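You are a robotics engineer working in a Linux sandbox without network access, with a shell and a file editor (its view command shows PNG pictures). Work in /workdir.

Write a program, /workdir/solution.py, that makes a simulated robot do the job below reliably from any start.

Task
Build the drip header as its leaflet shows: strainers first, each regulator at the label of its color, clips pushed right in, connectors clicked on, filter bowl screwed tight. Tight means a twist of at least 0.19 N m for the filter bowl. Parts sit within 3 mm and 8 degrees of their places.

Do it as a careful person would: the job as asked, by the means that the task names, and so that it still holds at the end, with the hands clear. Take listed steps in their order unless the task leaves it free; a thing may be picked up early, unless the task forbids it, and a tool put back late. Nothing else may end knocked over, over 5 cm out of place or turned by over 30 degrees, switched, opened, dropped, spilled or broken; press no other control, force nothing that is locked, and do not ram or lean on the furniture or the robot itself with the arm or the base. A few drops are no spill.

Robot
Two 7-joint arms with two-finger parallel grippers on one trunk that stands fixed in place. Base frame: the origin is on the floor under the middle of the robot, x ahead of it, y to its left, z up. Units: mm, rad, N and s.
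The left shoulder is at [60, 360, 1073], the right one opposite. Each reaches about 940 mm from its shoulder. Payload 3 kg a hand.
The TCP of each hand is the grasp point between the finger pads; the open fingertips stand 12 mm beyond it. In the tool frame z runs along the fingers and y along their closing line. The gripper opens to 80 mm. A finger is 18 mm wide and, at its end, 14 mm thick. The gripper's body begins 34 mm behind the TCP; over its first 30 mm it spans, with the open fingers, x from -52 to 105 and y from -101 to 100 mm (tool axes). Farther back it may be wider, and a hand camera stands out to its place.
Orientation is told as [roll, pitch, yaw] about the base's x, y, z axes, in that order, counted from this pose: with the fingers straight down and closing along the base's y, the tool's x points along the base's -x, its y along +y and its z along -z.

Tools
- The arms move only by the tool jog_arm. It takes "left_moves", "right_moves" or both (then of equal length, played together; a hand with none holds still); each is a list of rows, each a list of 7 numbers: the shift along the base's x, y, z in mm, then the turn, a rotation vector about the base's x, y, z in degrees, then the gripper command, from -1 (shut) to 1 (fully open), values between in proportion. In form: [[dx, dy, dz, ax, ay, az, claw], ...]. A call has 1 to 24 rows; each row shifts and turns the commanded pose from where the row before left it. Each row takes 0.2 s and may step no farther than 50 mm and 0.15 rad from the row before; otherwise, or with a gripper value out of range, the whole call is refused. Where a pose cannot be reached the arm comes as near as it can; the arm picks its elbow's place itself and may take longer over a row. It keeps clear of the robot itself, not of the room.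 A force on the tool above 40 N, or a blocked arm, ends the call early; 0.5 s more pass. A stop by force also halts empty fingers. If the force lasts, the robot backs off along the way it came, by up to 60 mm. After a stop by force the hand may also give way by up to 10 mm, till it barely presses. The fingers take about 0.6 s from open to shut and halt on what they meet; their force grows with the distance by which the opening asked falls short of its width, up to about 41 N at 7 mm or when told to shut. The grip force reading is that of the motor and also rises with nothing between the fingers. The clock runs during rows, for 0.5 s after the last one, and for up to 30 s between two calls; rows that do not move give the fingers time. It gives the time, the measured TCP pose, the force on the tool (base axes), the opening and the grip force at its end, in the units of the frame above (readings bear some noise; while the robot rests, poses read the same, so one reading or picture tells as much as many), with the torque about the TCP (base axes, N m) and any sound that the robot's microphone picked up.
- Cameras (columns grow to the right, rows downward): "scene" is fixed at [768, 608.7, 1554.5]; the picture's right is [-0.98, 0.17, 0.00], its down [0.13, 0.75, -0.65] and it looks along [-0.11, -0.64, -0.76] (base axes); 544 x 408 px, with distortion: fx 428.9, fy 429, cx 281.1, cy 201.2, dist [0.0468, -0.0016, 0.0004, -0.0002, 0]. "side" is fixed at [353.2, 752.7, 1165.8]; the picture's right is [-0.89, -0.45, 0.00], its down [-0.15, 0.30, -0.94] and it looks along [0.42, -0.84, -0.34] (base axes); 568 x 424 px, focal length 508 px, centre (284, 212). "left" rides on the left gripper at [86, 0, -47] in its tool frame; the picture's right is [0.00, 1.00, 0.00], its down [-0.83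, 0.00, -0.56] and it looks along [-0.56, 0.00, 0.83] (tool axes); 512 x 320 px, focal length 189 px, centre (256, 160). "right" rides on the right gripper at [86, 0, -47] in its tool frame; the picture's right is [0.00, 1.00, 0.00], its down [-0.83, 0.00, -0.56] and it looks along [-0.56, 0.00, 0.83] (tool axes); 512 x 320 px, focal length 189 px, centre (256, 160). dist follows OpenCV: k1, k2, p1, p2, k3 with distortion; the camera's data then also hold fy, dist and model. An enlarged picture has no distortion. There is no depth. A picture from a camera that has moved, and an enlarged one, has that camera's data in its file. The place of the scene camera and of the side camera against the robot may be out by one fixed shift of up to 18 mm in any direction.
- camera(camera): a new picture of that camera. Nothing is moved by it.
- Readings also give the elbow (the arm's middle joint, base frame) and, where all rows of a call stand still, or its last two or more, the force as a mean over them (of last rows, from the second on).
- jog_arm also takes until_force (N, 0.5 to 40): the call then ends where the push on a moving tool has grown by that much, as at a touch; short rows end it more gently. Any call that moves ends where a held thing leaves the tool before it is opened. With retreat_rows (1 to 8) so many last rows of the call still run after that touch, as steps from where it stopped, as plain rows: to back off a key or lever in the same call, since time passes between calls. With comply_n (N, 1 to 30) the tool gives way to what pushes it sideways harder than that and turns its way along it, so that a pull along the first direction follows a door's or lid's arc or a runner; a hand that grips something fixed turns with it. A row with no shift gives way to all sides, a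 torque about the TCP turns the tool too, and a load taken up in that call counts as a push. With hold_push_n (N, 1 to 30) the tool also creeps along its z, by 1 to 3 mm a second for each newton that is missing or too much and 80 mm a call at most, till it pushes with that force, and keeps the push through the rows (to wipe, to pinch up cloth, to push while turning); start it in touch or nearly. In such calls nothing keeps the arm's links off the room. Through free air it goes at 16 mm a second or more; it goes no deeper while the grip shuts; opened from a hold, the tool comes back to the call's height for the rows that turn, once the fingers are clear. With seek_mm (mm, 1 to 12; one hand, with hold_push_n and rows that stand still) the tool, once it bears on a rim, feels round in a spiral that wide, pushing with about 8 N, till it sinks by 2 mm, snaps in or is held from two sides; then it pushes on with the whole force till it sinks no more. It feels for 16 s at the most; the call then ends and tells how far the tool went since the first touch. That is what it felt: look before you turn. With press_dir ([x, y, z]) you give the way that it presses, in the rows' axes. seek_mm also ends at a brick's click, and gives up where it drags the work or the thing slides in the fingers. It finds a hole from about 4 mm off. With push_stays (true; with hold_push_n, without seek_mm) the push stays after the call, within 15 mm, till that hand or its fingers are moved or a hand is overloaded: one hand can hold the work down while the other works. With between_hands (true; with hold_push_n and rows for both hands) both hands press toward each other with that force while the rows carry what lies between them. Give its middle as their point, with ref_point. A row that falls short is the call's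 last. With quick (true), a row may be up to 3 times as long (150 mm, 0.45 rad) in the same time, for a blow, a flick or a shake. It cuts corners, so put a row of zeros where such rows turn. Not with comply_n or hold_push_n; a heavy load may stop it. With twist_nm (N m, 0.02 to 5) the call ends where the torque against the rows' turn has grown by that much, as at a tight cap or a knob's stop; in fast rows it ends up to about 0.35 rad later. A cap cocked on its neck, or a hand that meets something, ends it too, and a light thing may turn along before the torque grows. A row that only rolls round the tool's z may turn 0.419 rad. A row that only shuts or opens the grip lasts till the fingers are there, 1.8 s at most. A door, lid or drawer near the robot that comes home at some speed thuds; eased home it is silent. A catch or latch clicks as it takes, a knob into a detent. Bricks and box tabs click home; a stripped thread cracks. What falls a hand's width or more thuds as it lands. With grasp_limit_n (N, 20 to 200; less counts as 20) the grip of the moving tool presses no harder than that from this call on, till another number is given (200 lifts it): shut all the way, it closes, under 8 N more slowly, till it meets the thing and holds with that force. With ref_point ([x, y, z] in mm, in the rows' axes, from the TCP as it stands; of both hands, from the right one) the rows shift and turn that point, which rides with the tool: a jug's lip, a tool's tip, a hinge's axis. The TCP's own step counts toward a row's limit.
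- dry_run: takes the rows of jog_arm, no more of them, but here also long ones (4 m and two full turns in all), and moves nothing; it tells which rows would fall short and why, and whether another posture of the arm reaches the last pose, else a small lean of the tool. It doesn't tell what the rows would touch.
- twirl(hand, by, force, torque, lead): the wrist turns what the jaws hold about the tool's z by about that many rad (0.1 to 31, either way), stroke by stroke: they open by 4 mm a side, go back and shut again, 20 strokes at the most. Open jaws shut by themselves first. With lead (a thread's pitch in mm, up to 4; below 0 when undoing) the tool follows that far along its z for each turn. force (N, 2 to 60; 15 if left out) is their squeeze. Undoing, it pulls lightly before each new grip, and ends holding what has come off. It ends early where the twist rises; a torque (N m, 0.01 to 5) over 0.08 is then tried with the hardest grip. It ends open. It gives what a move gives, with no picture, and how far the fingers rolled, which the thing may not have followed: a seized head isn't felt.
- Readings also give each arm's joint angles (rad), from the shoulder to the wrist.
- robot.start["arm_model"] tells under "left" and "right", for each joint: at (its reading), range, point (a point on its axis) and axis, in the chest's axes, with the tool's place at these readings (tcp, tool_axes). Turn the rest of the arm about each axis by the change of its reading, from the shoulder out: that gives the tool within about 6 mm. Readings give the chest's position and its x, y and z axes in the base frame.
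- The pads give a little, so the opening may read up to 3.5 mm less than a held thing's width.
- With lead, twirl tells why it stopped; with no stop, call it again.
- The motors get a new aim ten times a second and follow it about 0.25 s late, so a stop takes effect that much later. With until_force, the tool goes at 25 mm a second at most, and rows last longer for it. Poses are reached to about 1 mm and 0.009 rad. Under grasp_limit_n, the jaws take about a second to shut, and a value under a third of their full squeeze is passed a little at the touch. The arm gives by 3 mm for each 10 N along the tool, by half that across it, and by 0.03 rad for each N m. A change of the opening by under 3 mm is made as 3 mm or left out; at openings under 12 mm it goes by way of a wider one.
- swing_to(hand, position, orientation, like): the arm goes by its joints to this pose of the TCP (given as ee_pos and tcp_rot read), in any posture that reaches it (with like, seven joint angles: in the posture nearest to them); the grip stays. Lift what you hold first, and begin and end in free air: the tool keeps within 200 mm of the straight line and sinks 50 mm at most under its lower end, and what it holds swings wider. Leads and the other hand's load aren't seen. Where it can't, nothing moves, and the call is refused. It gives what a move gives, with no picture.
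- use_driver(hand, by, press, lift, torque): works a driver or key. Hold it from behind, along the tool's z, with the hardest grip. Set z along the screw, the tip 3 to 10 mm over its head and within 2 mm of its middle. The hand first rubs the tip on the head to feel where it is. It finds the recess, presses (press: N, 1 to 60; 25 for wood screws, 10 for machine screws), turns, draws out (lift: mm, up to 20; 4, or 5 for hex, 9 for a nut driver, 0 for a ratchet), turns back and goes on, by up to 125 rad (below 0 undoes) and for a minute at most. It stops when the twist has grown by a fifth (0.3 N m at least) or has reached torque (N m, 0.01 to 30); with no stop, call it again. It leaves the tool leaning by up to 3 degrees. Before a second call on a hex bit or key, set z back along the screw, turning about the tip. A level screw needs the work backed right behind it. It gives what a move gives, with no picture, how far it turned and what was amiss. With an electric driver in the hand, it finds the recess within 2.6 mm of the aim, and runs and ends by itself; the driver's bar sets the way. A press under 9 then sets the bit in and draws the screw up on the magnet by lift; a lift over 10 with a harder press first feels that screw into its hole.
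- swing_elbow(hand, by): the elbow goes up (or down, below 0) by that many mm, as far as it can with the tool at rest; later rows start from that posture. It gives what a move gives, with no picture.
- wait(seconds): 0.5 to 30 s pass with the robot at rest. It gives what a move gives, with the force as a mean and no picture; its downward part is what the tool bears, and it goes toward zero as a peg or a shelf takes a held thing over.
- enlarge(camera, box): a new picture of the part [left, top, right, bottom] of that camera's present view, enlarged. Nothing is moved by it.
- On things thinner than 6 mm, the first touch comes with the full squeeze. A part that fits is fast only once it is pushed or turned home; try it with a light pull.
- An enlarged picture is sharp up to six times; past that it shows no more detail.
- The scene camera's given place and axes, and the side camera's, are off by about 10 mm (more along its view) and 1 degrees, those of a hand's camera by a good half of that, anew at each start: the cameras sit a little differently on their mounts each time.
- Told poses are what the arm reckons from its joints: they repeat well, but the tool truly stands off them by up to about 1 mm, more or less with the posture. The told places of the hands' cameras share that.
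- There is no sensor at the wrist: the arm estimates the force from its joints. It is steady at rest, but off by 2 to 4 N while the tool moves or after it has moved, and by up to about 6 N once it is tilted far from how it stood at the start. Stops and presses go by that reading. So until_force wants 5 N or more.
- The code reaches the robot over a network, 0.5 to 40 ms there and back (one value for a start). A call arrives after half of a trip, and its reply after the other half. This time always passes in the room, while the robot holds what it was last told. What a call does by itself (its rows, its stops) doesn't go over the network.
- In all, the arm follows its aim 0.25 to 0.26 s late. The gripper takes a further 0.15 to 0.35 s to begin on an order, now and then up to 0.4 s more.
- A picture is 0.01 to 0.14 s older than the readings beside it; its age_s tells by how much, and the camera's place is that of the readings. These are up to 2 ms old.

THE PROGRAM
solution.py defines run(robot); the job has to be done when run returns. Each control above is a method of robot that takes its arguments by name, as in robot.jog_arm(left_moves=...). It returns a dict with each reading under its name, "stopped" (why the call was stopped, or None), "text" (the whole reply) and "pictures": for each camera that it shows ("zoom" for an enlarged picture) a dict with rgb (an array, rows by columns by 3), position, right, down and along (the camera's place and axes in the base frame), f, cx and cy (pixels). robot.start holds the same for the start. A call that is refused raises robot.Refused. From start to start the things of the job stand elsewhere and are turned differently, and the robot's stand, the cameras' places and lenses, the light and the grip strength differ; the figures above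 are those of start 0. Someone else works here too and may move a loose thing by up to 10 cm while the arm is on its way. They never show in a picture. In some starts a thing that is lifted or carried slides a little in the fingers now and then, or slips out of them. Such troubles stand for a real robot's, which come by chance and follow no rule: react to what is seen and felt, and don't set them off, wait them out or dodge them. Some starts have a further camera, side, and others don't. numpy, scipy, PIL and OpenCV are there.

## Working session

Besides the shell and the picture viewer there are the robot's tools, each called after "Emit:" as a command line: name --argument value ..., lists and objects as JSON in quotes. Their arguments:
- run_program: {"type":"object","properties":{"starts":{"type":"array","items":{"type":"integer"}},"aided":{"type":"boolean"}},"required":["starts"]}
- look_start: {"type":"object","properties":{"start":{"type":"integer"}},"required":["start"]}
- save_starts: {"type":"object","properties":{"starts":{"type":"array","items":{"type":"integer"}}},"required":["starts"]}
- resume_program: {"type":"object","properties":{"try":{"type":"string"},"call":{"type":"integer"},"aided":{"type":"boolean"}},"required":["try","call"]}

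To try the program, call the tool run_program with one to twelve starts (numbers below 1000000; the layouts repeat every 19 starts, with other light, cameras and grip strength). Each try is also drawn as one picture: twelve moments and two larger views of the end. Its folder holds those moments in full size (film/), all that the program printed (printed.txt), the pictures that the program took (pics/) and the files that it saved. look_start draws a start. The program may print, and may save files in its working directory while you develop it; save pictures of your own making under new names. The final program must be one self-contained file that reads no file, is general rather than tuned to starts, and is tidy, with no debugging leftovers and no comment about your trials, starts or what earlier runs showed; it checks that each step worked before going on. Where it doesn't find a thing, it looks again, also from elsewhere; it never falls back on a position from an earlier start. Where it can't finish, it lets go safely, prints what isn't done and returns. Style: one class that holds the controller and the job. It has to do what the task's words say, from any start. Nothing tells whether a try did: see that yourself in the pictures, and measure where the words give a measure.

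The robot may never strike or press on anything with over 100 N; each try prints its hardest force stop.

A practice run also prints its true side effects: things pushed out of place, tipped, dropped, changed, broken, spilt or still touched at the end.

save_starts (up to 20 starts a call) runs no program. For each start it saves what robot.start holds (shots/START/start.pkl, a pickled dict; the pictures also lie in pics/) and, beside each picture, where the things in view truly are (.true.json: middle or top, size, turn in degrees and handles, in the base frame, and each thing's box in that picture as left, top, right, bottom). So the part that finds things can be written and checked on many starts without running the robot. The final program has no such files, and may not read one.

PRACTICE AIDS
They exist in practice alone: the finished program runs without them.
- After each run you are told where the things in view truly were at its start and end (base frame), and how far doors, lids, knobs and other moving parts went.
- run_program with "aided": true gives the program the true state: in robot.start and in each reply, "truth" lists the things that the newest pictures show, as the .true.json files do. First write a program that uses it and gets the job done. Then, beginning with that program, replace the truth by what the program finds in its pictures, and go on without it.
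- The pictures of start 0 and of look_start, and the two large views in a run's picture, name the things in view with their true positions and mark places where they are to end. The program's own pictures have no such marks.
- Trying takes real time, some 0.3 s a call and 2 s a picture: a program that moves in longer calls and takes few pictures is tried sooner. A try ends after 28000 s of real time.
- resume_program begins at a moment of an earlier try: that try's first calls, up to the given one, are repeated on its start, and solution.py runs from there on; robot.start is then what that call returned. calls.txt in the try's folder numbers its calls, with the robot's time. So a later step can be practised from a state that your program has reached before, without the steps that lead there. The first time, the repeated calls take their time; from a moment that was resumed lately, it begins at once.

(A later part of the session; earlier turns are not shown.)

```bash
cd /workdir; cat src/p4_vision*
```

```text
# ---------------------------------------------------------------- pictures

FILM = np.array([512, 320])

# Brightness, red over green and green over blue (logarithms, against the bench top): means, spreads.
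COLOURS = {
    "bench": (-0.10, 0.00, 0.00, 0.17, 0.016, 0.016),
    "glass": (-0.12, 0.04, 0.06, 0.17, 0.03, 0.02),
    "white": (0.20, 0.13, 0.10, 0.20, 0.03, 0.025),
    "dark": (-1.00, 0.13, 0.07, 0.38, 0.045, 0.035),
    "mesh": (-0.62, 0.04, 0.01, 0.15, 0.028, 0.02),
    "board": (-0.45, 0.44, 0.35, 0.28, 0.06, 0.09),
    "wood": (-0.20, 0.34, 0.37, 0.30, 0.04, 0.06),
    "yellow": (-0.52, 0.33, 0.95, 0.38, 0.06, 0.26),
    "red": (-0.65, 1.00, 0.13, 0.30, 0.20, 0.06),
    "green": (-0.70, -0.38, 0.50, 0.35, 0.22, 0.13),
    "blue": (-0.50, -0.15, -0.36, 0.28, 0.14, 0.11),
}
BLENDS = {**{colour: [colour] for colour in COLOURS}, "label": LABEL_COLOURS,
          "mesh": ["mesh", "dark"], "pane": ["glass", "mesh", "dark"], "steel": ["white", "glass", "mesh", "dark"]}
CHANNELS = list(BLENDS)


def colour_features(rgb):
    logs = np.log(cv2.GaussianBlur(rgb.astype(np.float32), (0, 0), 0.8) + 12)
    return logs @ np.float32([[1 / 3, 1, 0], [1 / 3, -1, 1], [1 / 3, 0, -1]])


def bench_tint(views):
    """The commonest bluish colour of a camera's pictures of the bench."""
    tints = np.vstack([colour_features(view.rgb)[::4, ::4, 1:].reshape(-1, 2) for view in views])
    counts, *bins = np.histogram2d(*tints.T, bins=40, range=[(-0.4, 0.0), (-0.35, 0.05)])
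    peak = np.unravel_index(cv2.GaussianBlur(counts, (0, 0), 1).argmax(), counts.shape)
    rough = np.array([edges[index] for edges, index in zip(bins, peak)])
    return np.median(tints[np.abs(tints - rough).max(1) < 0.04], axis=0)


def colour_evidence(view):
    """For each pixel and channel, from -1 (another colour) to 1 (that colour)."""
    features = colour_features(view.rgb)
    features[..., 1:] -= view.camera.tint
    bench = np.abs(features[..., 1:]).max(2) < 0.03
    features[..., 0] -= np.percentile(features[bench, 0], 60) if bench.mean() > 0.03 else np.log(160)
    fits = {colour: -4 * np.log1p((((features - np.float32(model[:3])) / np.float32(model[3:])) ** 2).sum(2) / 5)
            - np.float32(np.log(model[3:]).sum()) for colour, model in COLOURS.items()}
    evidence = []
    for blend in BLENDS.values():
        rival = np.max([fit - 2 * (colour != "bench") for colour, fit in fits.items() if colour not in blend], 0)
        evidence.append(np.tanh((np.max([fits[colour] for colour in blend], 0) - np.maximum(rival, -1)) / 2))
    return np.float16(np.dstack(evidence) * view.open[..., None])


def eye(view):
    return view.tool @ view.camera.mount


def project(view, points):
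    """Pixel places of points, their depths, and which of them lie in the picture."""
    return on_film(view, placed(inverted(eye(view)), points))


def on_film(view, points):
    depths = np.maximum(points[..., 2], 1)
    pixels = points[..., :2] * (view.f / depths)[..., None] + np.float32(view.centre)
    columns, rows = pixels[..., 0], pixels[..., 1]
    return pixels, depths, (depths > 20) & (columns > 1) & (rows > 1) & (columns < FILM[0] - 1) & (rows < FILM[1] - 1)


def sampled(image, pixels, inside, *channel):
    """The image's values at pixel places; 0 outside."""
    pixels = (pixels * inside[..., None]).astype(int)
    return image[(pixels[..., 1], pixels[..., 0], *channel)].astype(np.float32) * inside


def silhouette(view, pieces, pose, margin):
    """The pixels that the pieces cover, widened by a margin in mm."""
    mask = np.zeros(view.rgb.shape[:2], np.uint8)
    for piece in pieces:
        pixels, depths, _ = project(view, placed(pose, piece.corners))
        if depths.min() > 5:
            fill(mask, pixels, margin * view.f / depths.mean(), 1)
    return mask > 0


def fill(image, corners, margin, value):
    """Paints the hull of the corners, widened by a margin."""
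    hull = cv2.convexHull(np.round((corners - 0.5) * 16).astype(np.int32))
    cv2.fillConvexPoly(image, hull, value, shift=4)
    if margin >= 0.75:
        cv2.polylines(image, [hull], True, value, round(2 * margin), shift=4)


def explain(view, known):
    """Takes a known thing's pixels out of the evidence for others."""
    for colour in sorted({piece.colour for piece in known.body.pieces}):
        mask = silhouette(view, [piece for piece in known.body.pieces if piece.colour == colour], known.pose, 2)
        view.evidence[mask & (view.evidence[..., CHANNELS.index(colour)] > -0.6), 1:] = -0.25


def support(body, poses, views, others=None):
    """For each pose: the seen area of a thing, and that area counted by how its colours match.

    Given the other things, there is only one pose, and what they hide of it is left out.
    """
    channels = np.array([CHANNELS.index(colour) for colour in body.colours])
    skin, normals = np.float32(body.points), np.float32(body.normals)
    seen, matched = np.zeros(len(poses)), np.zeros(len(poses))
    for view in views:
        local = np.float32(inverted(eye(view)) @ poses)
        near = np.flatnonzero(on_film(view, placed(local, skin[::len(skin) // 8]))[2].any(1))
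        for some in batches(near):
            pixels, _, inside = on_film(view, placed(local[some], skin))
            if others is not None:
                inside &= shown(body.points, body, poses[0], view, others)
            sights = unit(np.einsum("nij,ni->nj", local[some, :3, :3], -local[some, :3, 3]) - skin.mean(0))
            facing = np.maximum(sights @ normals.T, 0) * inside * body.spacing ** 2
            seen[some] += facing.sum(1)
            matched[some] += (facing * sampled(view.evidence, pixels, inside, channels)).sum(1)
    return seen, matched


def middle(body, pose):
    return placed(pose, (body.corners.min(0) + body.corners.max(0))[None] / 2)[..., 0, :]


def climb(body, poses, views, spread, rounds):
    """Random search from the poses for the best colour match; spread's rows are the free twists."""
    rng = np.random.default_rng(0)
    for step in range(rounds + 1):
        best = poses[np.argsort(-support(body, poses, views)[1])[:5]]
        twists = rng.normal(size=(70, len(spread))) @ spread * 0.7 ** step
        poses = np.r_[best, nudged(np.resize(best, (70, 4, 4)), twists, middle(body, best[0]))]
    return best[0]


def hidden(points, viewpoint, body, pose):
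    """Which of the points a body hides from a viewpoint."""
    local = placed(inverted(pose), np.r_[points, [viewpoint]])
    heights = body.planes[..., :3] @ local.T + body.planes[..., 3:] + 0.3
    starts, rises = heights[..., :-1], heights[..., -1:] - heights[..., :-1]
    crossing = -starts / np.where(np.abs(rises) < 1e-9, 1e-9, rises)
    enter = np.where(rises <= -1e-9, crossing, 0).max(1, initial=0)
    leave = np.where(rises > -1e-9, crossing, 1).min(1, initial=1)
    return (enter < leave).any(0)


def shown(points, body, pose, view, others):
    """Which of a thing's own points a view shows."""
    points = placed(pose, points)
    visible = project(view, points)[2]
    for other in [Record(body=body, pose=pose), *view.own_hand, *others]:
        visible[visible] = ~hidden(points[visible], eye(view)[:3, 3], other.body, other.pose)
    return visible


def outline(body, pose, view, others):
    """The points of a thing's edges that a view shows, and their directions, in its own frame."""
    viewpoint, edges = eye(view)[:3, 3], [body.edges]
    for frame, z0, z1, r0, r1 in (piece.barrel for piece in body.pieces if piece.barrel):
        x, y, _ = placed(inverted(pose @ frame), viewpoint[None])[0]
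        if z1 - z0 > 3 and np.hypot(x, y) > 1.5 * r0:
            for angle in np.arctan2(y, x) + np.array([-1, 1]) * np.arccos(r0 / np.hypot(x, y)):
                ends = np.c_[np.outer([r0, r1], [np.cos(angle), np.sin(angle)]), [z0, z1]]
                edges.append(stroke(*placed(frame, ends), 0.4 * body.spacing))
    edges = np.vstack(edges)
    edges = edges[shown(edges[:, :3], body, pose, view, others)]
    spots = (project(view, placed(pose, edges[:, :3]))[0] - project(view, pose[None, :3, 3])[0]) / view.f
    spots *= np.linalg.norm(viewpoint - pose[:3, 3]) / (0.4 * body.spacing)
    edges = edges[np.unique(spots.round() @ (1, 1000), return_index=True)[1]]
    return edges[:, :3], edges[:, 3:]


def edge_planes(view, points, directions, reach):
    """Seeks an edge within reach of each point: the planes through the camera and it, and its contrast."""
    pixels, depths, _ = project(view, points)
    along = unit(project(view, points + 0.1 * directions)[0] - pixels)
    across = along[:, ::-1] * (-1, 1)
    span = max(2.5, reach * view.f / np.median(depths))
    offsets = np.arange(-round(2 * span) - 2, round(2 * span) + 3) / 2
    profile = 0
    for slide in (-1.5, 0, 1.5):
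        probes = (pixels + slide * along)[:, None] + offsets[:, None] * across[:, None] - 0.5
        profile += cv2.remap(view.smooth, probes.astype(np.float32), None, cv2.INTER_LINEAR,
                             borderMode=cv2.BORDER_REPLICATE)
    slopes, offsets = np.linalg.norm(profile[:, 4:] - profile[:, :-4], axis=2) / 6, offsets[2:-2]
    peaks = (slopes[:, 1:-1] >= slopes[:, :-2]) & (slopes[:, 1:-1] > slopes[:, 2:])
    strengths = peaks * np.sqrt(slopes[:, 1:-1]) * np.exp(-(offsets[1:-1] / span) ** 2)
    best, each = strengths.argmax(1) + 1, np.arange(len(points))
    before, at, after = (slopes[each, best + step] for step in (-1, 0, 1))
    found = offsets[best] + np.clip((before - after) / (before - 2 * at + after - 1e-6), -1, 1) / 4
    rays = np.c_[(pixels + found[:, None] * across - view.centre) / view.f, np.ones(len(points))]
    return unit(np.cross(rays, np.c_[along, np.zeros(len(points))])), at * peaks.any(1)


def sight(body, pose, view, others, reach):
    """Points of a thing's edges, each with the plane (camera axes) and the weight of the edge seen near it."""
    points, directions = outline(body, pose, view, others)
    if len(points) == 0:
        return view, points, points, np.zeros(0)
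    normals, contrast = edge_planes(view, placed(pose, points), directions @ pose[:3, :3].T, reach)
    return view, points, normals, np.minimum(contrast / 12, 1) * (contrast > 2.5)


def fit_edges(body, pose, views, spread, reaches, others=(), camera=None, guesses=None):
    """Moves a pose, within the twists of spread, till the thing's edges lie on those in the views.

    Given a camera, its mount is fitted too; guesses are first poses, one for each view.
    Returns the pose and the share of its edges that were found.
    """
    amounts = np.zeros(len(spread) + 6)
    mount_spread = np.diag([8, 8, 8, 0.02, 0.02, 0.02]) * (camera is not None)
    for reach in reaches:
        sightings = [sight(body, guess, view, others, reach)
                     for view, guess in zip(views, guesses or [pose] * len(views))]
        trust = np.hstack([sighting[3] for sighting in sightings])
        for scale in reach * np.array([8, 4, 2, 1, 0.5, 0.5] if guesses else [0.6, 0.33, 0.33]):
            pivot, slopes, misses = middle(body, pose), [], []
            for view, points, normals, _ in sightings:
                world, outward = placed(pose, points), normals @ eye(view)[:3, :3].T
                local = placed(inverted(eye(view)), world)
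                slopes.append(np.c_[np.c_[outward, np.cross(world - pivot, outward)] @ spread.T,
                                    -np.c_[normals, np.cross(local, normals)] @ mount_spread])
                misses.append((normals * local).sum(1))
            slopes, misses = np.vstack(slopes), np.hstack(misses)
            weights = trust / (1 + (misses / scale) ** 2) / (0.5 * reach) ** 2
            change = -np.linalg.solve(slopes.T @ (weights[:, None] * slopes) + np.eye(len(amounts)),
                                      slopes.T @ (weights * misses) + amounts)
            amounts += change
            pose = nudged(pose, change[:-6] @ spread, pivot)
            if camera:
                camera.mount = camera.mount @ nudged(np.eye(4), change[-6:] @ mount_spread, np.zeros(3))
        guesses = None
    met = (np.abs(misses) < reaches[-1] * (0.4 + 0.08 * body.spacing)) & (trust > 0)
    return pose, met.sum() / max(len(met), 20)


def freedom(slide, spin, rise=0.0, tip=0.0):
    """Twists of a thing on the bench: mm along it, degrees about the vertical, mm up, degrees over."""
    return np.diag([slide, slide, rise, *np.radians([tip, tip, spin])])


def set_aside(view, fixtures, bench):
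    """Clears the evidence of fixed things and of wide areas that are not the bench top; marks the rest as bare.

    Along the rim of a wide area bright colours are kept, for a part may overhang the bench's edge.
    """
    foreign = view.evidence[..., 0] <= 0
    for fixture in fixtures:
        explain(view, fixture)
        foreign &= ~silhouette(view, fixture.body.pieces, fixture.pose, 3)
    radius = round(36 * view.f / (eye(view)[2, 3] - bench))
    disc = cv2.getStructuringElement(cv2.MORPH_ELLIPSE, (2 * radius + 1,) * 2)
    padded = np.pad(np.uint8(foreign), 2 * radius, constant_values=1)
    wide = cv2.dilate(cv2.morphologyEx(padded, cv2.MORPH_OPEN, disc), np.ones((5, 5)))
    wide = wide[2 * radius:-2 * radius, 2 * radius:-2 * radius] > 0
    view.evidence[wide] = np.minimum(view.evidence[wide], np.isin(CHANNELS, LABEL_COLOURS))
    view.evidence[(cv2.erode(np.uint8(wide), disc) > 0) & view.open] = -0.25
    view.bare = ~wide & view.open


def yawed(body, rest, step):
    """The poses of a thing that rests in one way on z = 0, with its middle over the origin."""
    pose = shifted(*-middle(body, rest)[:2], -placed(rest, body.corners)[:, 2].min()) @ rest
    return turned("z", np.arange(0, 360, 360 if body.round and abs(rest[2, 2]) > 0.99 else step)) @ pose


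def proposals(body, rests, views, floor):
    """Poses of a thing, in each way it can rest on a floor's relief, wherever the views show one of its colours."""
    step, poses = 1.6 * body.spacing, []
    channels = [CHANNELS.index(colour) for colour in set(body.colours)]
    tinted = [view.evidence[..., channels].max(2) for view in views]
    x, y = (axis.ravel() for axis in np.meshgrid(np.arange(470, 1050, step), np.arange(-680, 680, step)))
    z = floor[tuple(np.int32(np.c_[x, y] - MAP_ORIGIN).T)]
    spots = np.unique(np.r_[np.c_[x, y, z], np.c_[x, y, np.full(len(x), floor.min())]], axis=0)
    for rest in rests:
        ways = yawed(body, rest, 20)
        points = spots + middle(body, ways[0])
        votes = sum(sampled(image, *project(view, points)[::2]) for view, image in zip(views, tinted))
        poses += [shifted(*spots[votes > 0.5].T) @ way for way in ways]
    return np.concatenate(poses)


def appraised(body, pose, views, spread, reaches, others):
    """A thing fitted near a pose, with the shares of its colours and edges that the views bear out."""
    pose, edges = fit_edges(body, pose, views, spread, reaches, others)
    seen, matched = np.ravel(support(body, pose[None], views, others))
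    colours = matched / (seen + 0.05 * len(body.points) * body.spacing ** 2)
    return Record(body=body, pose=pose, weight=matched * edges, colours=colours, edges=edges,
                  merit=edges + colours / 2)


def fit_held(body, pose, view, others):
    """The best fit of a part between the fingers, where it may have slid or turned about their closing line."""
    axes = view.tool[:3, :3].T
    play = np.block([[np.diag([2, 0.5, 2]) @ axes, np.zeros((3, 3))],
                     [np.zeros((3, 3)), np.diag(np.radians([0.5, 4, 0.5])) @ axes]])
    slides = np.r_[np.zeros((1, 6)), np.random.default_rng(0).normal(size=(120, 6)) * (1, 0, 1, 0, 1, 0)] @ play
    fits = [appraised(body, pose, [view], play, (2.5, 1.5, 1, 0.7, 0.7, 0.4), others)]
    for twists, reach in ((slides[:40], 1.6), (2.8 * slides, 3)):
        fits += [appraised(body, start, [view], play, (reach, 1.5, 1, 0.7, 0.4), others)
                 for start in nudged(pose, twists, view.tool[:3, 3])]
        best = max(fits, key=lambda fit: fit.merit - min(sum(apart(pose, fit.pose)) / 80, 0.2)
                   + 0.06 * (fit is fits[0]))
        if best.edges > 0.68:
            break
    return best


def settle(body, poses, views, others, loose):
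    """The best fit of a thing near the given poses: flat on the bench or, if it is loose, propped up."""
    starts = np.array([climb(body, pose[None], views, freedom(body.spacing, 10), 6) for pose in poses])
    fits = [appraised(body, pose, views, freedom(3, 4, 2 * loose), (3, 2, 1.5, 1), others) for pose in starts]
    best = max(fits, key=lambda fit: fit.weight)
    if not loose:
        return best
    if body.round and abs(best.pose[2, 2]) < 0.5:
        fits += [appraised(body, best.pose @ shifted(z=slide), views, freedom(3, 4, 2), (3, 2, 1.5, 1), others)
                 for slide in (-14, -7, 7, 14)]
        best = max(fits, key=lambda fit: fit.weight)
    propped = climb(body, starts, views, freedom(5, 8, 7, 14), 9)
    propped = appraised(body, propped, views, freedom(2, 4, 2, 4), (3, 2, 1.5, 1), others)
    return propped if propped.weight > 1.2 * best.weight else best


def find(body, rests, count, views, floor, others, loose=True):
    """Up to count things of one shape, best first; the search goes on while any of them is doubtful."""
    views = [Record(**{**vars(view), "evidence": view.evidence.copy()}) for view in views]
    poses, found = proposals(body, rests, views, floor), []
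    places, ways = middle(body, poses), np.c_[poses[:, 2], poses[:, 0, :3] > 0.01].round(2)
    seen, matched = support(body, poses, views)
    ranks = matched / (seen + 0.2 * len(body.points) * body.spacing ** 2)
    reach = 0.25 * np.ptp(body.corners, axis=0).max()
    for _ in range(count + 6):
        if sum(fit.merit > 0.88 for fit in found) == count or len(poses) == 0 or ranks.max() < -0.1:
            break
        distances = np.linalg.norm(places - places[ranks.argmax()], axis=1)
        near = np.flatnonzero((distances < 2 * reach) & (ranks > -1))
        near = near[np.argsort(-matched[near])]
        firsts = near[np.sort(np.unique(ways[near], axis=0, return_index=True)[1])[:3]]
        fit = settle(body, poses[firsts], views, others, loose)
        ranks[(distances < reach) | (np.linalg.norm(places - middle(body, fit.pose), axis=1) < reach)] = -1
        if fit.merit > 0.55 and fit.colours > 0.15:
            found.append(fit)
            for view in views:
                explain(view, fit)
            near = np.flatnonzero((np.linalg.norm(places - middle(body, fit.pose), axis=1) < 5 * reach) & (ranks > -1))
            matched[near] = support(body, poses[near], views)[1]
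            ranks[near] = matched[near] / (seen[near] + 0.2 * len(body.points) * body.spacing ** 2)
    return sorted(found, key=lambda fit: -fit.merit)[:count]
```

```bash
cd /workdir; sed -n 1,340p src/p9_job.py
```

```text
# ---------------------------------------------------------------- the job

SIDES = {"left": 1, "right": -1}
BENCH = 740.0
STATIONS = ((585, 460), (745, 460), (745, 280), (745, 90), (585, 90), (585, 280))
OUTLOOKS = ((-15, 12, -1), (-65, 10, -1), (30, 10, -1), (-15, 35, -1), (-45, 45, 1))
NUDGES = ((0, 0), (0, 0), (1.5, 0), (-1.5, 0), (3, 0), (-3, 0), (0, 1.5), (0, -1.5), (4.5, 0), (-4.5, 0))
THREAD_DEPTH, TIGHT_TWIST = 9.0, 0.45
PATIENCE = 15


class DripHeaderJob:
    """The controller of both arms, and the job that they do."""

    def __init__(self, robot):
        self.robot, self.troubles = robot, (RuntimeError, ValueError, robot.Refused)
        self.readings = dict(robot.start)
        self.arms = {hand: arm_model(robot.start, hand) for hand in SIDES}
        self.openings = {hand: robot.start[hand + "_opening"] for hand in SIDES}
        self.cameras = {hand: Record(mount=TOLD_MOUNT, tint=None) for hand in SIDES}
        self.unparked = set(SIDES)
        self.bench = BENCH
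        self.terrain, self.bare = np.full(MAP_SIZE, BENCH + 100, np.float32), None
        self.header, self.headers = None, {}
        self.fixed, self.loose, self.places = [], [], []
        self.held, self.surveyed, self.mishaps = None, False, []

    # ------------------------------------------------------------ motion

    def tool(self, hand):
        pose = shifted(*self.readings[hand + "_ee_pos"])
        pose[:3, :3] = Rotation.from_euler("xyz", self.readings[hand + "_tcp_rot"]).as_matrix()
        return pose @ leaning(0, 0, -1)

    def rows(self, hand, poses, step, turn):
        """Rows for jog_arm that lead through the poses, at most step mm and turn rad each."""
        poses = np.array([self.tool(hand), *poses])
        shifts, turns = difference(poses[:-1], poses[1:])
        lengths = np.maximum(np.linalg.norm(shifts, axis=1) / step, np.linalg.norm(turns, axis=1) / turn)
        marks = np.r_[0, np.cumsum(lengths + 1e-6)]
        stops = np.linspace(0, marks[-1], int(np.ceil(marks[-1])) + 1)
        leg = np.clip(np.searchsorted(marks, stops) - 1, 0, len(lengths) - 1)
        share = ((stops - marks[leg]) / np.diff(marks)[leg])[:, None]
        path = rotated(share * turns[leg]) @ poses[leg]
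        path[:, :3, 3] = poses[leg, :3, 3] + share * shifts[leg]
        shifts, turns = difference(path[:-1], path[1:])
        return np.c_[shifts, np.degrees(turns), np.full(len(shifts), self.rest(hand)[0][6])].tolist()

    def rest(self, hand, count=1):
        return [[0.0] * 6 + [float(np.clip(self.openings[hand] / 40 - 1, -1, 1))]] * count

    def jog(self, hand, rows, **options):
        """Plays rows; returns why they were stopped, if they were."""
        for some in batches(rows, 24):
            self.readings.update(self.robot.jog_arm(**{hand + "_moves": some}, **options))
            if self.readings["stopped"]:
                log("  stop", self.readings["time"], self.readings["stopped"][:150], options, len(some), np.array(some[0]), self.tool(hand)[:3, 3], self.tool(hand)[:3, 2], np.array(self.readings[hand + "_force"]), np.array(self.readings[hand + "_joint angles"])) if "asked" not in self.readings["stopped"] else 0
                break
        return self.readings["stopped"]

    def move(self, hand, *poses, step=40, within=3.0):
        """Goes through free air by way of the poses, more gently with a part in the fingers."""
        step = min(step, 20) if self.held else step
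        for _ in range(3):
            stop = self.jog(hand, self.rows(hand, poses, step, 0.14) + self.rest(hand))
            require(not stop, f"the {hand} arm was stopped: {stop}")
            distance, angle = apart(self.tool(hand), poses[-1])
            if distance < within and angle < within:
                return
            poses = poses[-1:]
        require(distance < 4 and angle < 4, f"the {hand} arm fell short")

    def press(self, hand, goal, force):
        """Goes slowly toward a pose till the push has grown by a force; returns whether it has."""
        step = max(1.5, apart(self.tool(hand), goal)[0] / 21)
        return bool(self.jog(hand, self.rows(hand, [goal], step, 0.03) + self.rest(hand, 2), until_force=force))

    def set_opening(self, hand, opening):
        self.openings[hand] = opening
        self.jog(hand, self.rest(hand, 4))

    def travel(self, hand, pose, offset=(0, 0, 0), opening=None):
        """Takes a hand along the way of its joints to an offset from a pose, in a low arch over everything."""
        if hand not in self.unparked:
            self.park()
        self.unparked.add(hand)
        opening = self.openings[hand] if opening is None else opening
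        arm, start, goal = self.arms[hand], self.tool(hand), shifted(*offset) @ pose
        postures = np.linspace(self.readings[hand + "_joint angles"], inverse(arm, pose[None])[0][0], 50)
        path = shifted(*np.linspace(0, offset, 50).T) @ forward(arm, postures)[0]
        path[0], path[-1] = start, goal
        bulk = hand_points(max(self.readings[hand + "_opening"], opening))
        if self.held and self.held.hand == hand:
            bulk = np.r_[bulk, placed(self.held.pose, self.held.body.corners)]
        heights = widened(relief(self.terrain, self.fixed + self.loose), 20)
        needs = maximum_filter1d(path[:, 2, 3] + overlap(heights, path, bulk) + 18, 9)
        arch = np.minimum(np.maximum.accumulate(needs), np.maximum.accumulate(needs[::-1])[::-1])
        path[:, 2, 3] = np.maximum(np.linspace(start[2, 3], goal[2, 3], len(path)), arch)
        if arch[0] > start[2, 3] + 1:
            self.move(hand, path[0])
        self.openings[hand] = opening
        self.move(hand, *path[1:])
        if arch[-1] > goal[2, 3] + 1:
            self.move(hand, goal)

    def park(self):
        for hand in sorted(self.unparked):
            self.travel(hand, shifted(430, 520 * SIDES[hand], 1060) @ leaning(0, 20, -1))
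            self.unparked.remove(hand)

    # ------------------------------------------------------------ sight

    def look(self, hand, points=None, zoom=1.36):
        """A picture by a hand's camera: wide enough for the points, or of all that lies ahead of the fingers."""
        tool, camera = self.tool(hand), self.cameras[hand]
        view = Record(hand=hand, tool=tool, camera=camera, f=189, centre=FILM / 2)
        spots = np.array([[256, 0]]) if points is None else np.clip(project(view, points)[0], 0, FILM)
        size = FILM * np.clip(((np.ptp(spots, axis=0) + 30) / FILM).max(), 1 / zoom, 0.95)
        corner = np.clip((spots.min(0) + spots.max(0) - size) / 2, 0, FILM - size - 0.01)
        box = np.r_[corner, corner + size].tolist()
        picture = self.robot.enlarge(camera=hand, box=box)["pictures"]["zoom"]
        view.rgb, view.f, view.centre = picture["rgb"], picture["f"], np.array([picture["cx"], picture["cy"]])
        view.smooth = cv2.GaussianBlur(view.rgb.astype(np.float32), (0, 0), 0.7)
        gap = shifted(y=self.readings[hand + "_opening"] / 2)
        view.own_hand = [Record(body=FINGER, pose=tool @ gap), Record(body=FINGER, pose=tool @ turned("z", 180) @ gap),
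                         Record(body=PALM, pose=tool)]
        view.open = ~np.any([silhouette(view, each.body.pieces, each.pose, 1) for each in view.own_hand], 0)
        if camera.tint is not None:
            view.evidence = colour_evidence(view)
        return view

    def vantage(self, hand, target, orientation, distances):
        """A free pose of the tool, so turned, whose camera looks at a target from the first distance that will do."""
        camera = orientation @ self.cameras[hand].mount
        poses = shifted(*(target - np.outer(distances, camera[:3, 2]) - camera[:3, 3]).T) @ orientation
        heights = widened(relief(self.terrain, self.fixed + self.loose), 20)
        fit = (inverse(self.arms[hand], poses)[1] < 4) & (overlap(heights, poses, hand_points(80)) < -10)
        return poses[fit.argmax()] if fit.any() else None

    def scan(self, offset):
        """Pictures of the whole bench from above, each hand taking its own side."""
        views = []
        for (hand, side), (x, y) in product(SIDES.items(), STATIONS):
            station = shifted(x + offset, side * (y - offset), 953 + abs(offset) / 2)
            self.travel(hand, station @ leaning(-10 * side * (y > 400), 34), opening=80)
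            views.append(self.look(hand))
        return views

    def find_header(self, views):
        """Finds the header, fits each hand's camera to it, and reads the colours of its labels."""
        body = header_shape(["label"] * len(SOCKETS))
        x, y, yaw = (axis.ravel() for axis in np.meshgrid(range(650, 1000, 30), range(-250, 400, 40), (-20, 0, 20)))
        middle_views = [view for view in views if abs(view.tool[1, 3]) < 350]
        rough = climb(body, shifted(x, y, BENCH) @ turned("z", yaw), middle_views, freedom(20, 8), 8)
        close = []
        for hand, side in SIDES.items():
            target = placed(rough, np.array([[-10, np.clip(100 * side - rough[1, 3], -150, 20), 50]]))[0]
            own = [view for view in views if view.hand == hand and support(body, rough[None], [view])[0][0] > 12000]
            for azimuth, tilt, camera_side in OUTLOOKS:
                pose = self.vantage(hand, target, leaning(side * azimuth, tilt, camera_side), range(230, 400, 20))
                if pose is not None:
                    self.travel(hand, pose)
                    own.append(self.look(hand, target[None], 2))
            guesses = [climb(body, rough[None], [view], freedom(8, 2, 5), 8) for view in own]
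            self.headers[hand], edges = fit_edges(body, rough, own, freedom(10, 2, 10),
                                                  (3, 3, 2.5, 2, 2, 1.5, 1.5, 1, 1), (), self.cameras[hand], guesses)
            log("header", hand, len(own), self.headers[hand][:3, 3], edges)
            require(edges > 0.62, "the header was not found")
            close += own
        left, right = self.headers.values()
        pose = nudged(left, np.hstack(difference(left, right)) / 2, left[:3, 3])
        labels = max(permutations(LABEL_COLOURS), key=lambda order: sum(
            sampled(view.evidence, *project(view, placed(pose, label_points(y)))[::2], CHANNELS.index(colour)).sum()
            for view in close for y, colour in zip(SOCKETS, order)))
        self.header, self.bench = Record(name="header", body=header_shape(labels), pose=pose), pose[2, 3]
        steps = [[("strainer", y) for y in SOCKETS], [(label + " regulator", y) for label, y in zip(labels, SOCKETS)],
                 [("clip", y) for y in SOCKETS], [("connector", y) for y in SOCKETS],
                 [("screen", FILTER)], [("bowl", FILTER)]]
        self.places = [Record(name=name, step=number, seat=shifted(KINDS[name].seat[0], y, KINDS[name].seat[1]))
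                       for number, step in enumerate(steps) for name, y in step]
        self.fixed = [self.header]
        log(labels)

    def get_bearings(self, offset):
        """Finds the header, the rack and the parts."""
        self.park()
        views = self.scan(offset)
        for hand, camera in self.cameras.items():
            camera.tint = bench_tint([view for view in views if view.hand == hand])
        for view in views:
            view.evidence = colour_evidence(view)
        self.find_header(views)
        for view in views:
            explain(view, self.header)
        for fit in find(RACK, [STANDING], 1, views, np.full(MAP_SIZE, self.bench), self.fixed, loose=False):
            self.fixed.append(Record(name="rack", body=RACK, pose=fit.pose))
            log("rack", fit.pose[:3, 3], fit.colours, fit.edges)
        self.take_stock(views)

    def take_stock(self, views):
        """Finds every part that is still to be mounted, and the room that the hands have."""
        for view in views:
            set_aside(view, self.fixed, self.bench)
        self.bare, self.terrain = chart(views, self.bench)
        floor = relief(np.full(MAP_SIZE, self.bench, np.float32), self.fixed).clip(max=self.bench + 17)
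        self.loose, self.surveyed = [], True
        for name, kind in KINDS.items():
            count = sum(place.name == name for place in self.places)
            if count:
                fits = find(kind.body, kind.rests, count, views, floor, self.fixed + self.loose)
                self.loose += [thing(name, self.grounded(fit)) for fit in fits]
                for view, fit in product(views, fits):
                    explain(view, fit)
                log(name, count, *[f"{middle(kind.body, f.pose).round()} {f.pose[2, 2]:.2f} {f.colours:.2f}/{f.edges:.2f}" for f in fits])

    def grounded(self, fit):
        """A fitted pose, set onto the bench if it nearly touches that."""
        gap = placed(fit.pose, fit.body.corners)[:, 2].min() - self.bench
        return shifted(z=-gap * (gap < 2)) @ fit.pose

    def others(self, skipped):
        return [each for each in self.fixed + self.loose if each is not skipped]

    # ------------------------------------------------------------ plans

    def reliefs(self, skipped=None):
        heights = relief(self.terrain, self.others(skipped))
        return [widened(heights, margin) for margin in (1, 4, 8)]

    def holds(self, kind, poses, reliefs, wanted=True):
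        """For each pose of a part, each hand and each wanted grip: the least cost of the hold, and the tool's pose."""
        tools = spins(kind.body, poses)[:, None] @ np.array([grip.pose for grip in kind.grips])[:, None]
        slants = np.multiply([grip.slant for grip in kind.grips], wanted)[:, None]
        level = (np.abs(tools[..., 2, 1]) < slants) & (tools[..., 2, 2] < -0.3)
        costs = np.full((len(SIDES), *level.shape), np.inf)
        for index in np.flatnonzero(level.any((0, 2))):
            some = level[:, index]
            costs[:, :, index][:, some] = crowding(reliefs, tools[:, index][some], kind.grips[index])
        for arm, cost in zip(self.arms.values(), costs):
            cost[np.isfinite(cost)] += strains(arm, tools[np.isfinite(cost)])
        for hand, pose in self.mishaps:
            near = np.linalg.norm(tools[..., :3, 3] - pose[:3, 3], axis=-1) < 30
            costs[list(SIDES).index(hand)] += 4 * (near & ((tools[..., :3, :3] * pose[:3, :3]).sum((-2, -1)) > 2.75))
        costs = costs.swapaxes(0, 1)
        best = tools[np.arange(len(poses))[:, None, None], np.arange(len(kind.grips)), costs.argmin(-1)]
        return costs.min(-1) + [grip.cost / 2 for grip in kind.grips], best

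    def spare_poses(self, kind, near, skipped):
        """Poses in which a part can rest on the bare bench, well away from all else."""
        free = (self.bare > 0) & (relief(self.terrain, self.others(skipped)) < self.bench + 1)
        room = cv2.distanceTransform(np.uint8(free), cv2.DIST_L2, 3)[::20, ::20]
        spots = np.argwhere(room > 0) * 20 + MAP_ORIGIN
        ranks = np.linalg.norm(spots - near[:2], axis=1) - 8 * np.minimum(room[room > 0], 70)
        chosen = []
        for spot in spots[np.argsort(ranks)]:
            if len(chosen) < 12 and all(np.linalg.norm(spot - other) > 55 for other in chosen):
                chosen.append(spot)
        ways = np.concatenate([yawed(kind.body, rest, 30) for rest in kind.rests])
        return (shifted(*np.transpose(chosen), self.bench)[:, None] @ ways).reshape(-1, 4, 4)

    def errand(self, deed, part, grips, picks, drops, targets, onward=0):
        """The cheapest way to take a part to one of the targets, given the holds at both ends."""
        costs = picks[0] + drops[0] + onward
        target, arm, grip = np.unravel_index(costs.argmin(), costs.shape)
        return Record(deed=deed, cost=costs.min(), part=part, hand=list(SIDES)[arm], grip=grips[grip], place=None,
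                      pick=picks[1][0, arm, grip], drop=drops[1][target, arm, grip], target=targets[target])

    def picks(self, part):
        return self.holds(part.kind, part.pose[None], self.reliefs(part))

    def plan(self, places):
        """The next errand: a part straight to the most awkward of the places, else to where it can be taken anew."""
        reliefs, wishes = self.reliefs(), []
        for place in places:
            kind = KINDS[place.name]
            target = self.header.pose @ place.seat @ shifted(*-kind.short * kind.way)
            before = np.linspace(0, kind.clear, 1 if kind.body.round else 5)
            costs, tools = self.holds(kind, target @ shifted(*np.outer(-kind.way, before)), reliefs)
            wishes.append((place, target[None], (costs.max(0, keepdims=True), tools[:1])))
        wishes.sort(key=lambda wish: -np.sort(wish[2][0].min(1).ravel())[:8].clip(max=20).sum())
        for place, target, drops in wishes:
            parts = [(part, self.picks(part)) for part in self.loose if part.name == place.name]
            errands = [self.errand(self.insert, part, part.kind.grips, picks, drops, target) for part, picks in parts]
            for errand in errands:
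                errand.place = place
            for part, picks in sorted(parts, key=lambda pair: pair[1][0].min()):
                if min(errand.cost for errand in errands) > 9 and np.isfinite(picks[0].min() + drops[0].min()):
                    errands.append(self.detour(part, picks, drops, target[0]))
            if errands and np.isfinite(min(errand.cost for errand in errands)):
                return min(errands, key=lambda errand: errand.cost)
        names = sorted({place.name for place in places})
        for errand in (errand for part in self.loose if part.name in names for errand in self.remedies(part)):
            if np.isfinite(errand.cost):
                return errand
        raise RuntimeError(f"no {' or '.join(names)} was found that can be taken to its place")

    def detour(self, part, picks, drops, target):
        """The errand that lays a part out so that it can then be taken to its target."""
        spare, reliefs = self.spare_poses(part.kind, (part.pose + target)[:3, 3] / 2, part), self.reliefs(part)
        stays = self.holds(part.kind, spare, reliefs, cheapest(picks, 12))
        fit = np.isfinite(picks[0] + stays[0]).any((1, 2))
        onward = np.full((len(spare), 1, 1), np.inf)
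        onward[fit] = (self.holds(part.kind, spare[fit], reliefs, cheapest(drops, 30))[0] + drops[0]).min(
            (1, 2), keepdims=True)
        return self.errand(self.set_down, part, part.kind.grips, picks, stays, spare, onward + 2)

    def remedies(self, part):
        """Errands that may help with a part for which there is no way to its place."""
        yield self.turning_over(part)
        costs, tools = self.holds(part.kind, part.pose[None], [widened(relief(self.terrain, self.fixed), 2)] * 3)
        best = np.unravel_index(costs.argmin(), costs.shape)
        bulk = hand_points(part.kind.grips[best[2]].opening)
        for other in self.loose if np.isfinite(costs[best]) else []:
            alone = widened(relief(np.zeros_like(self.terrain), [other]), 3)
            if other is not part and overlap(alone, tools[best][None], bulk) > -1:
                yield self.clearing(other, 3 * other.pose[:3, 3] - 2 * part.pose[:3, 3])
        skin = placed(part.pose, part.body.points)
        top = skin[skin[:, 2] > skin[:, 2].max() - 3]
        for spot in (top.mean(0), 0.25 * top.mean(0) + 0.75 * top[top[:, 0].argmin()]):
            yield self.dragging(part, np.r_[spot[:2], top[:, 2].max()])

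    def clearing(self, part, toward):
        """The errand that puts a part down elsewhere."""
        picks, spare = self.picks(part), self.spare_poses(part.kind, toward, None)
        stays = self.holds(part.kind, spare, self.reliefs(), cheapest(picks, 12))
        return self.errand(self.set_down, part, part.kind.grips, picks, stays, spare)

    def turning_over(self, part):
        """The errand that lets a part go on the bare bench, turned as nearly upright as a hand can hold it."""
        picks, heights = self.picks(part), self.reliefs(part)[-1]
        ways = np.array([leaning(azimuth, tilt) @ turned("z", spin) for azimuth, tilt, spin
                         in product((-110, -90, -70, 70, 90, 110), (15, 35, 50), range(0, 360, 90))])
        ways = shifted(*self.spare_poses(part.kind, np.r_[620, part.pose[1, 3]], None)[0, :3, 3]) @ ways
        drops = np.full_like(picks[0], np.inf), picks[1].copy()
        for arm, index in np.argwhere(np.isfinite(picks[0][0]) & cheapest(picks, 20)):
            grip = part.kind.grips[index]
            corners = placed(inverted(grip.pose), part.body.corners)
            tools = shifted(z=overlap(heights, ways, np.r_[hand_points(grip.opening), corners]) + 1) @ ways
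```

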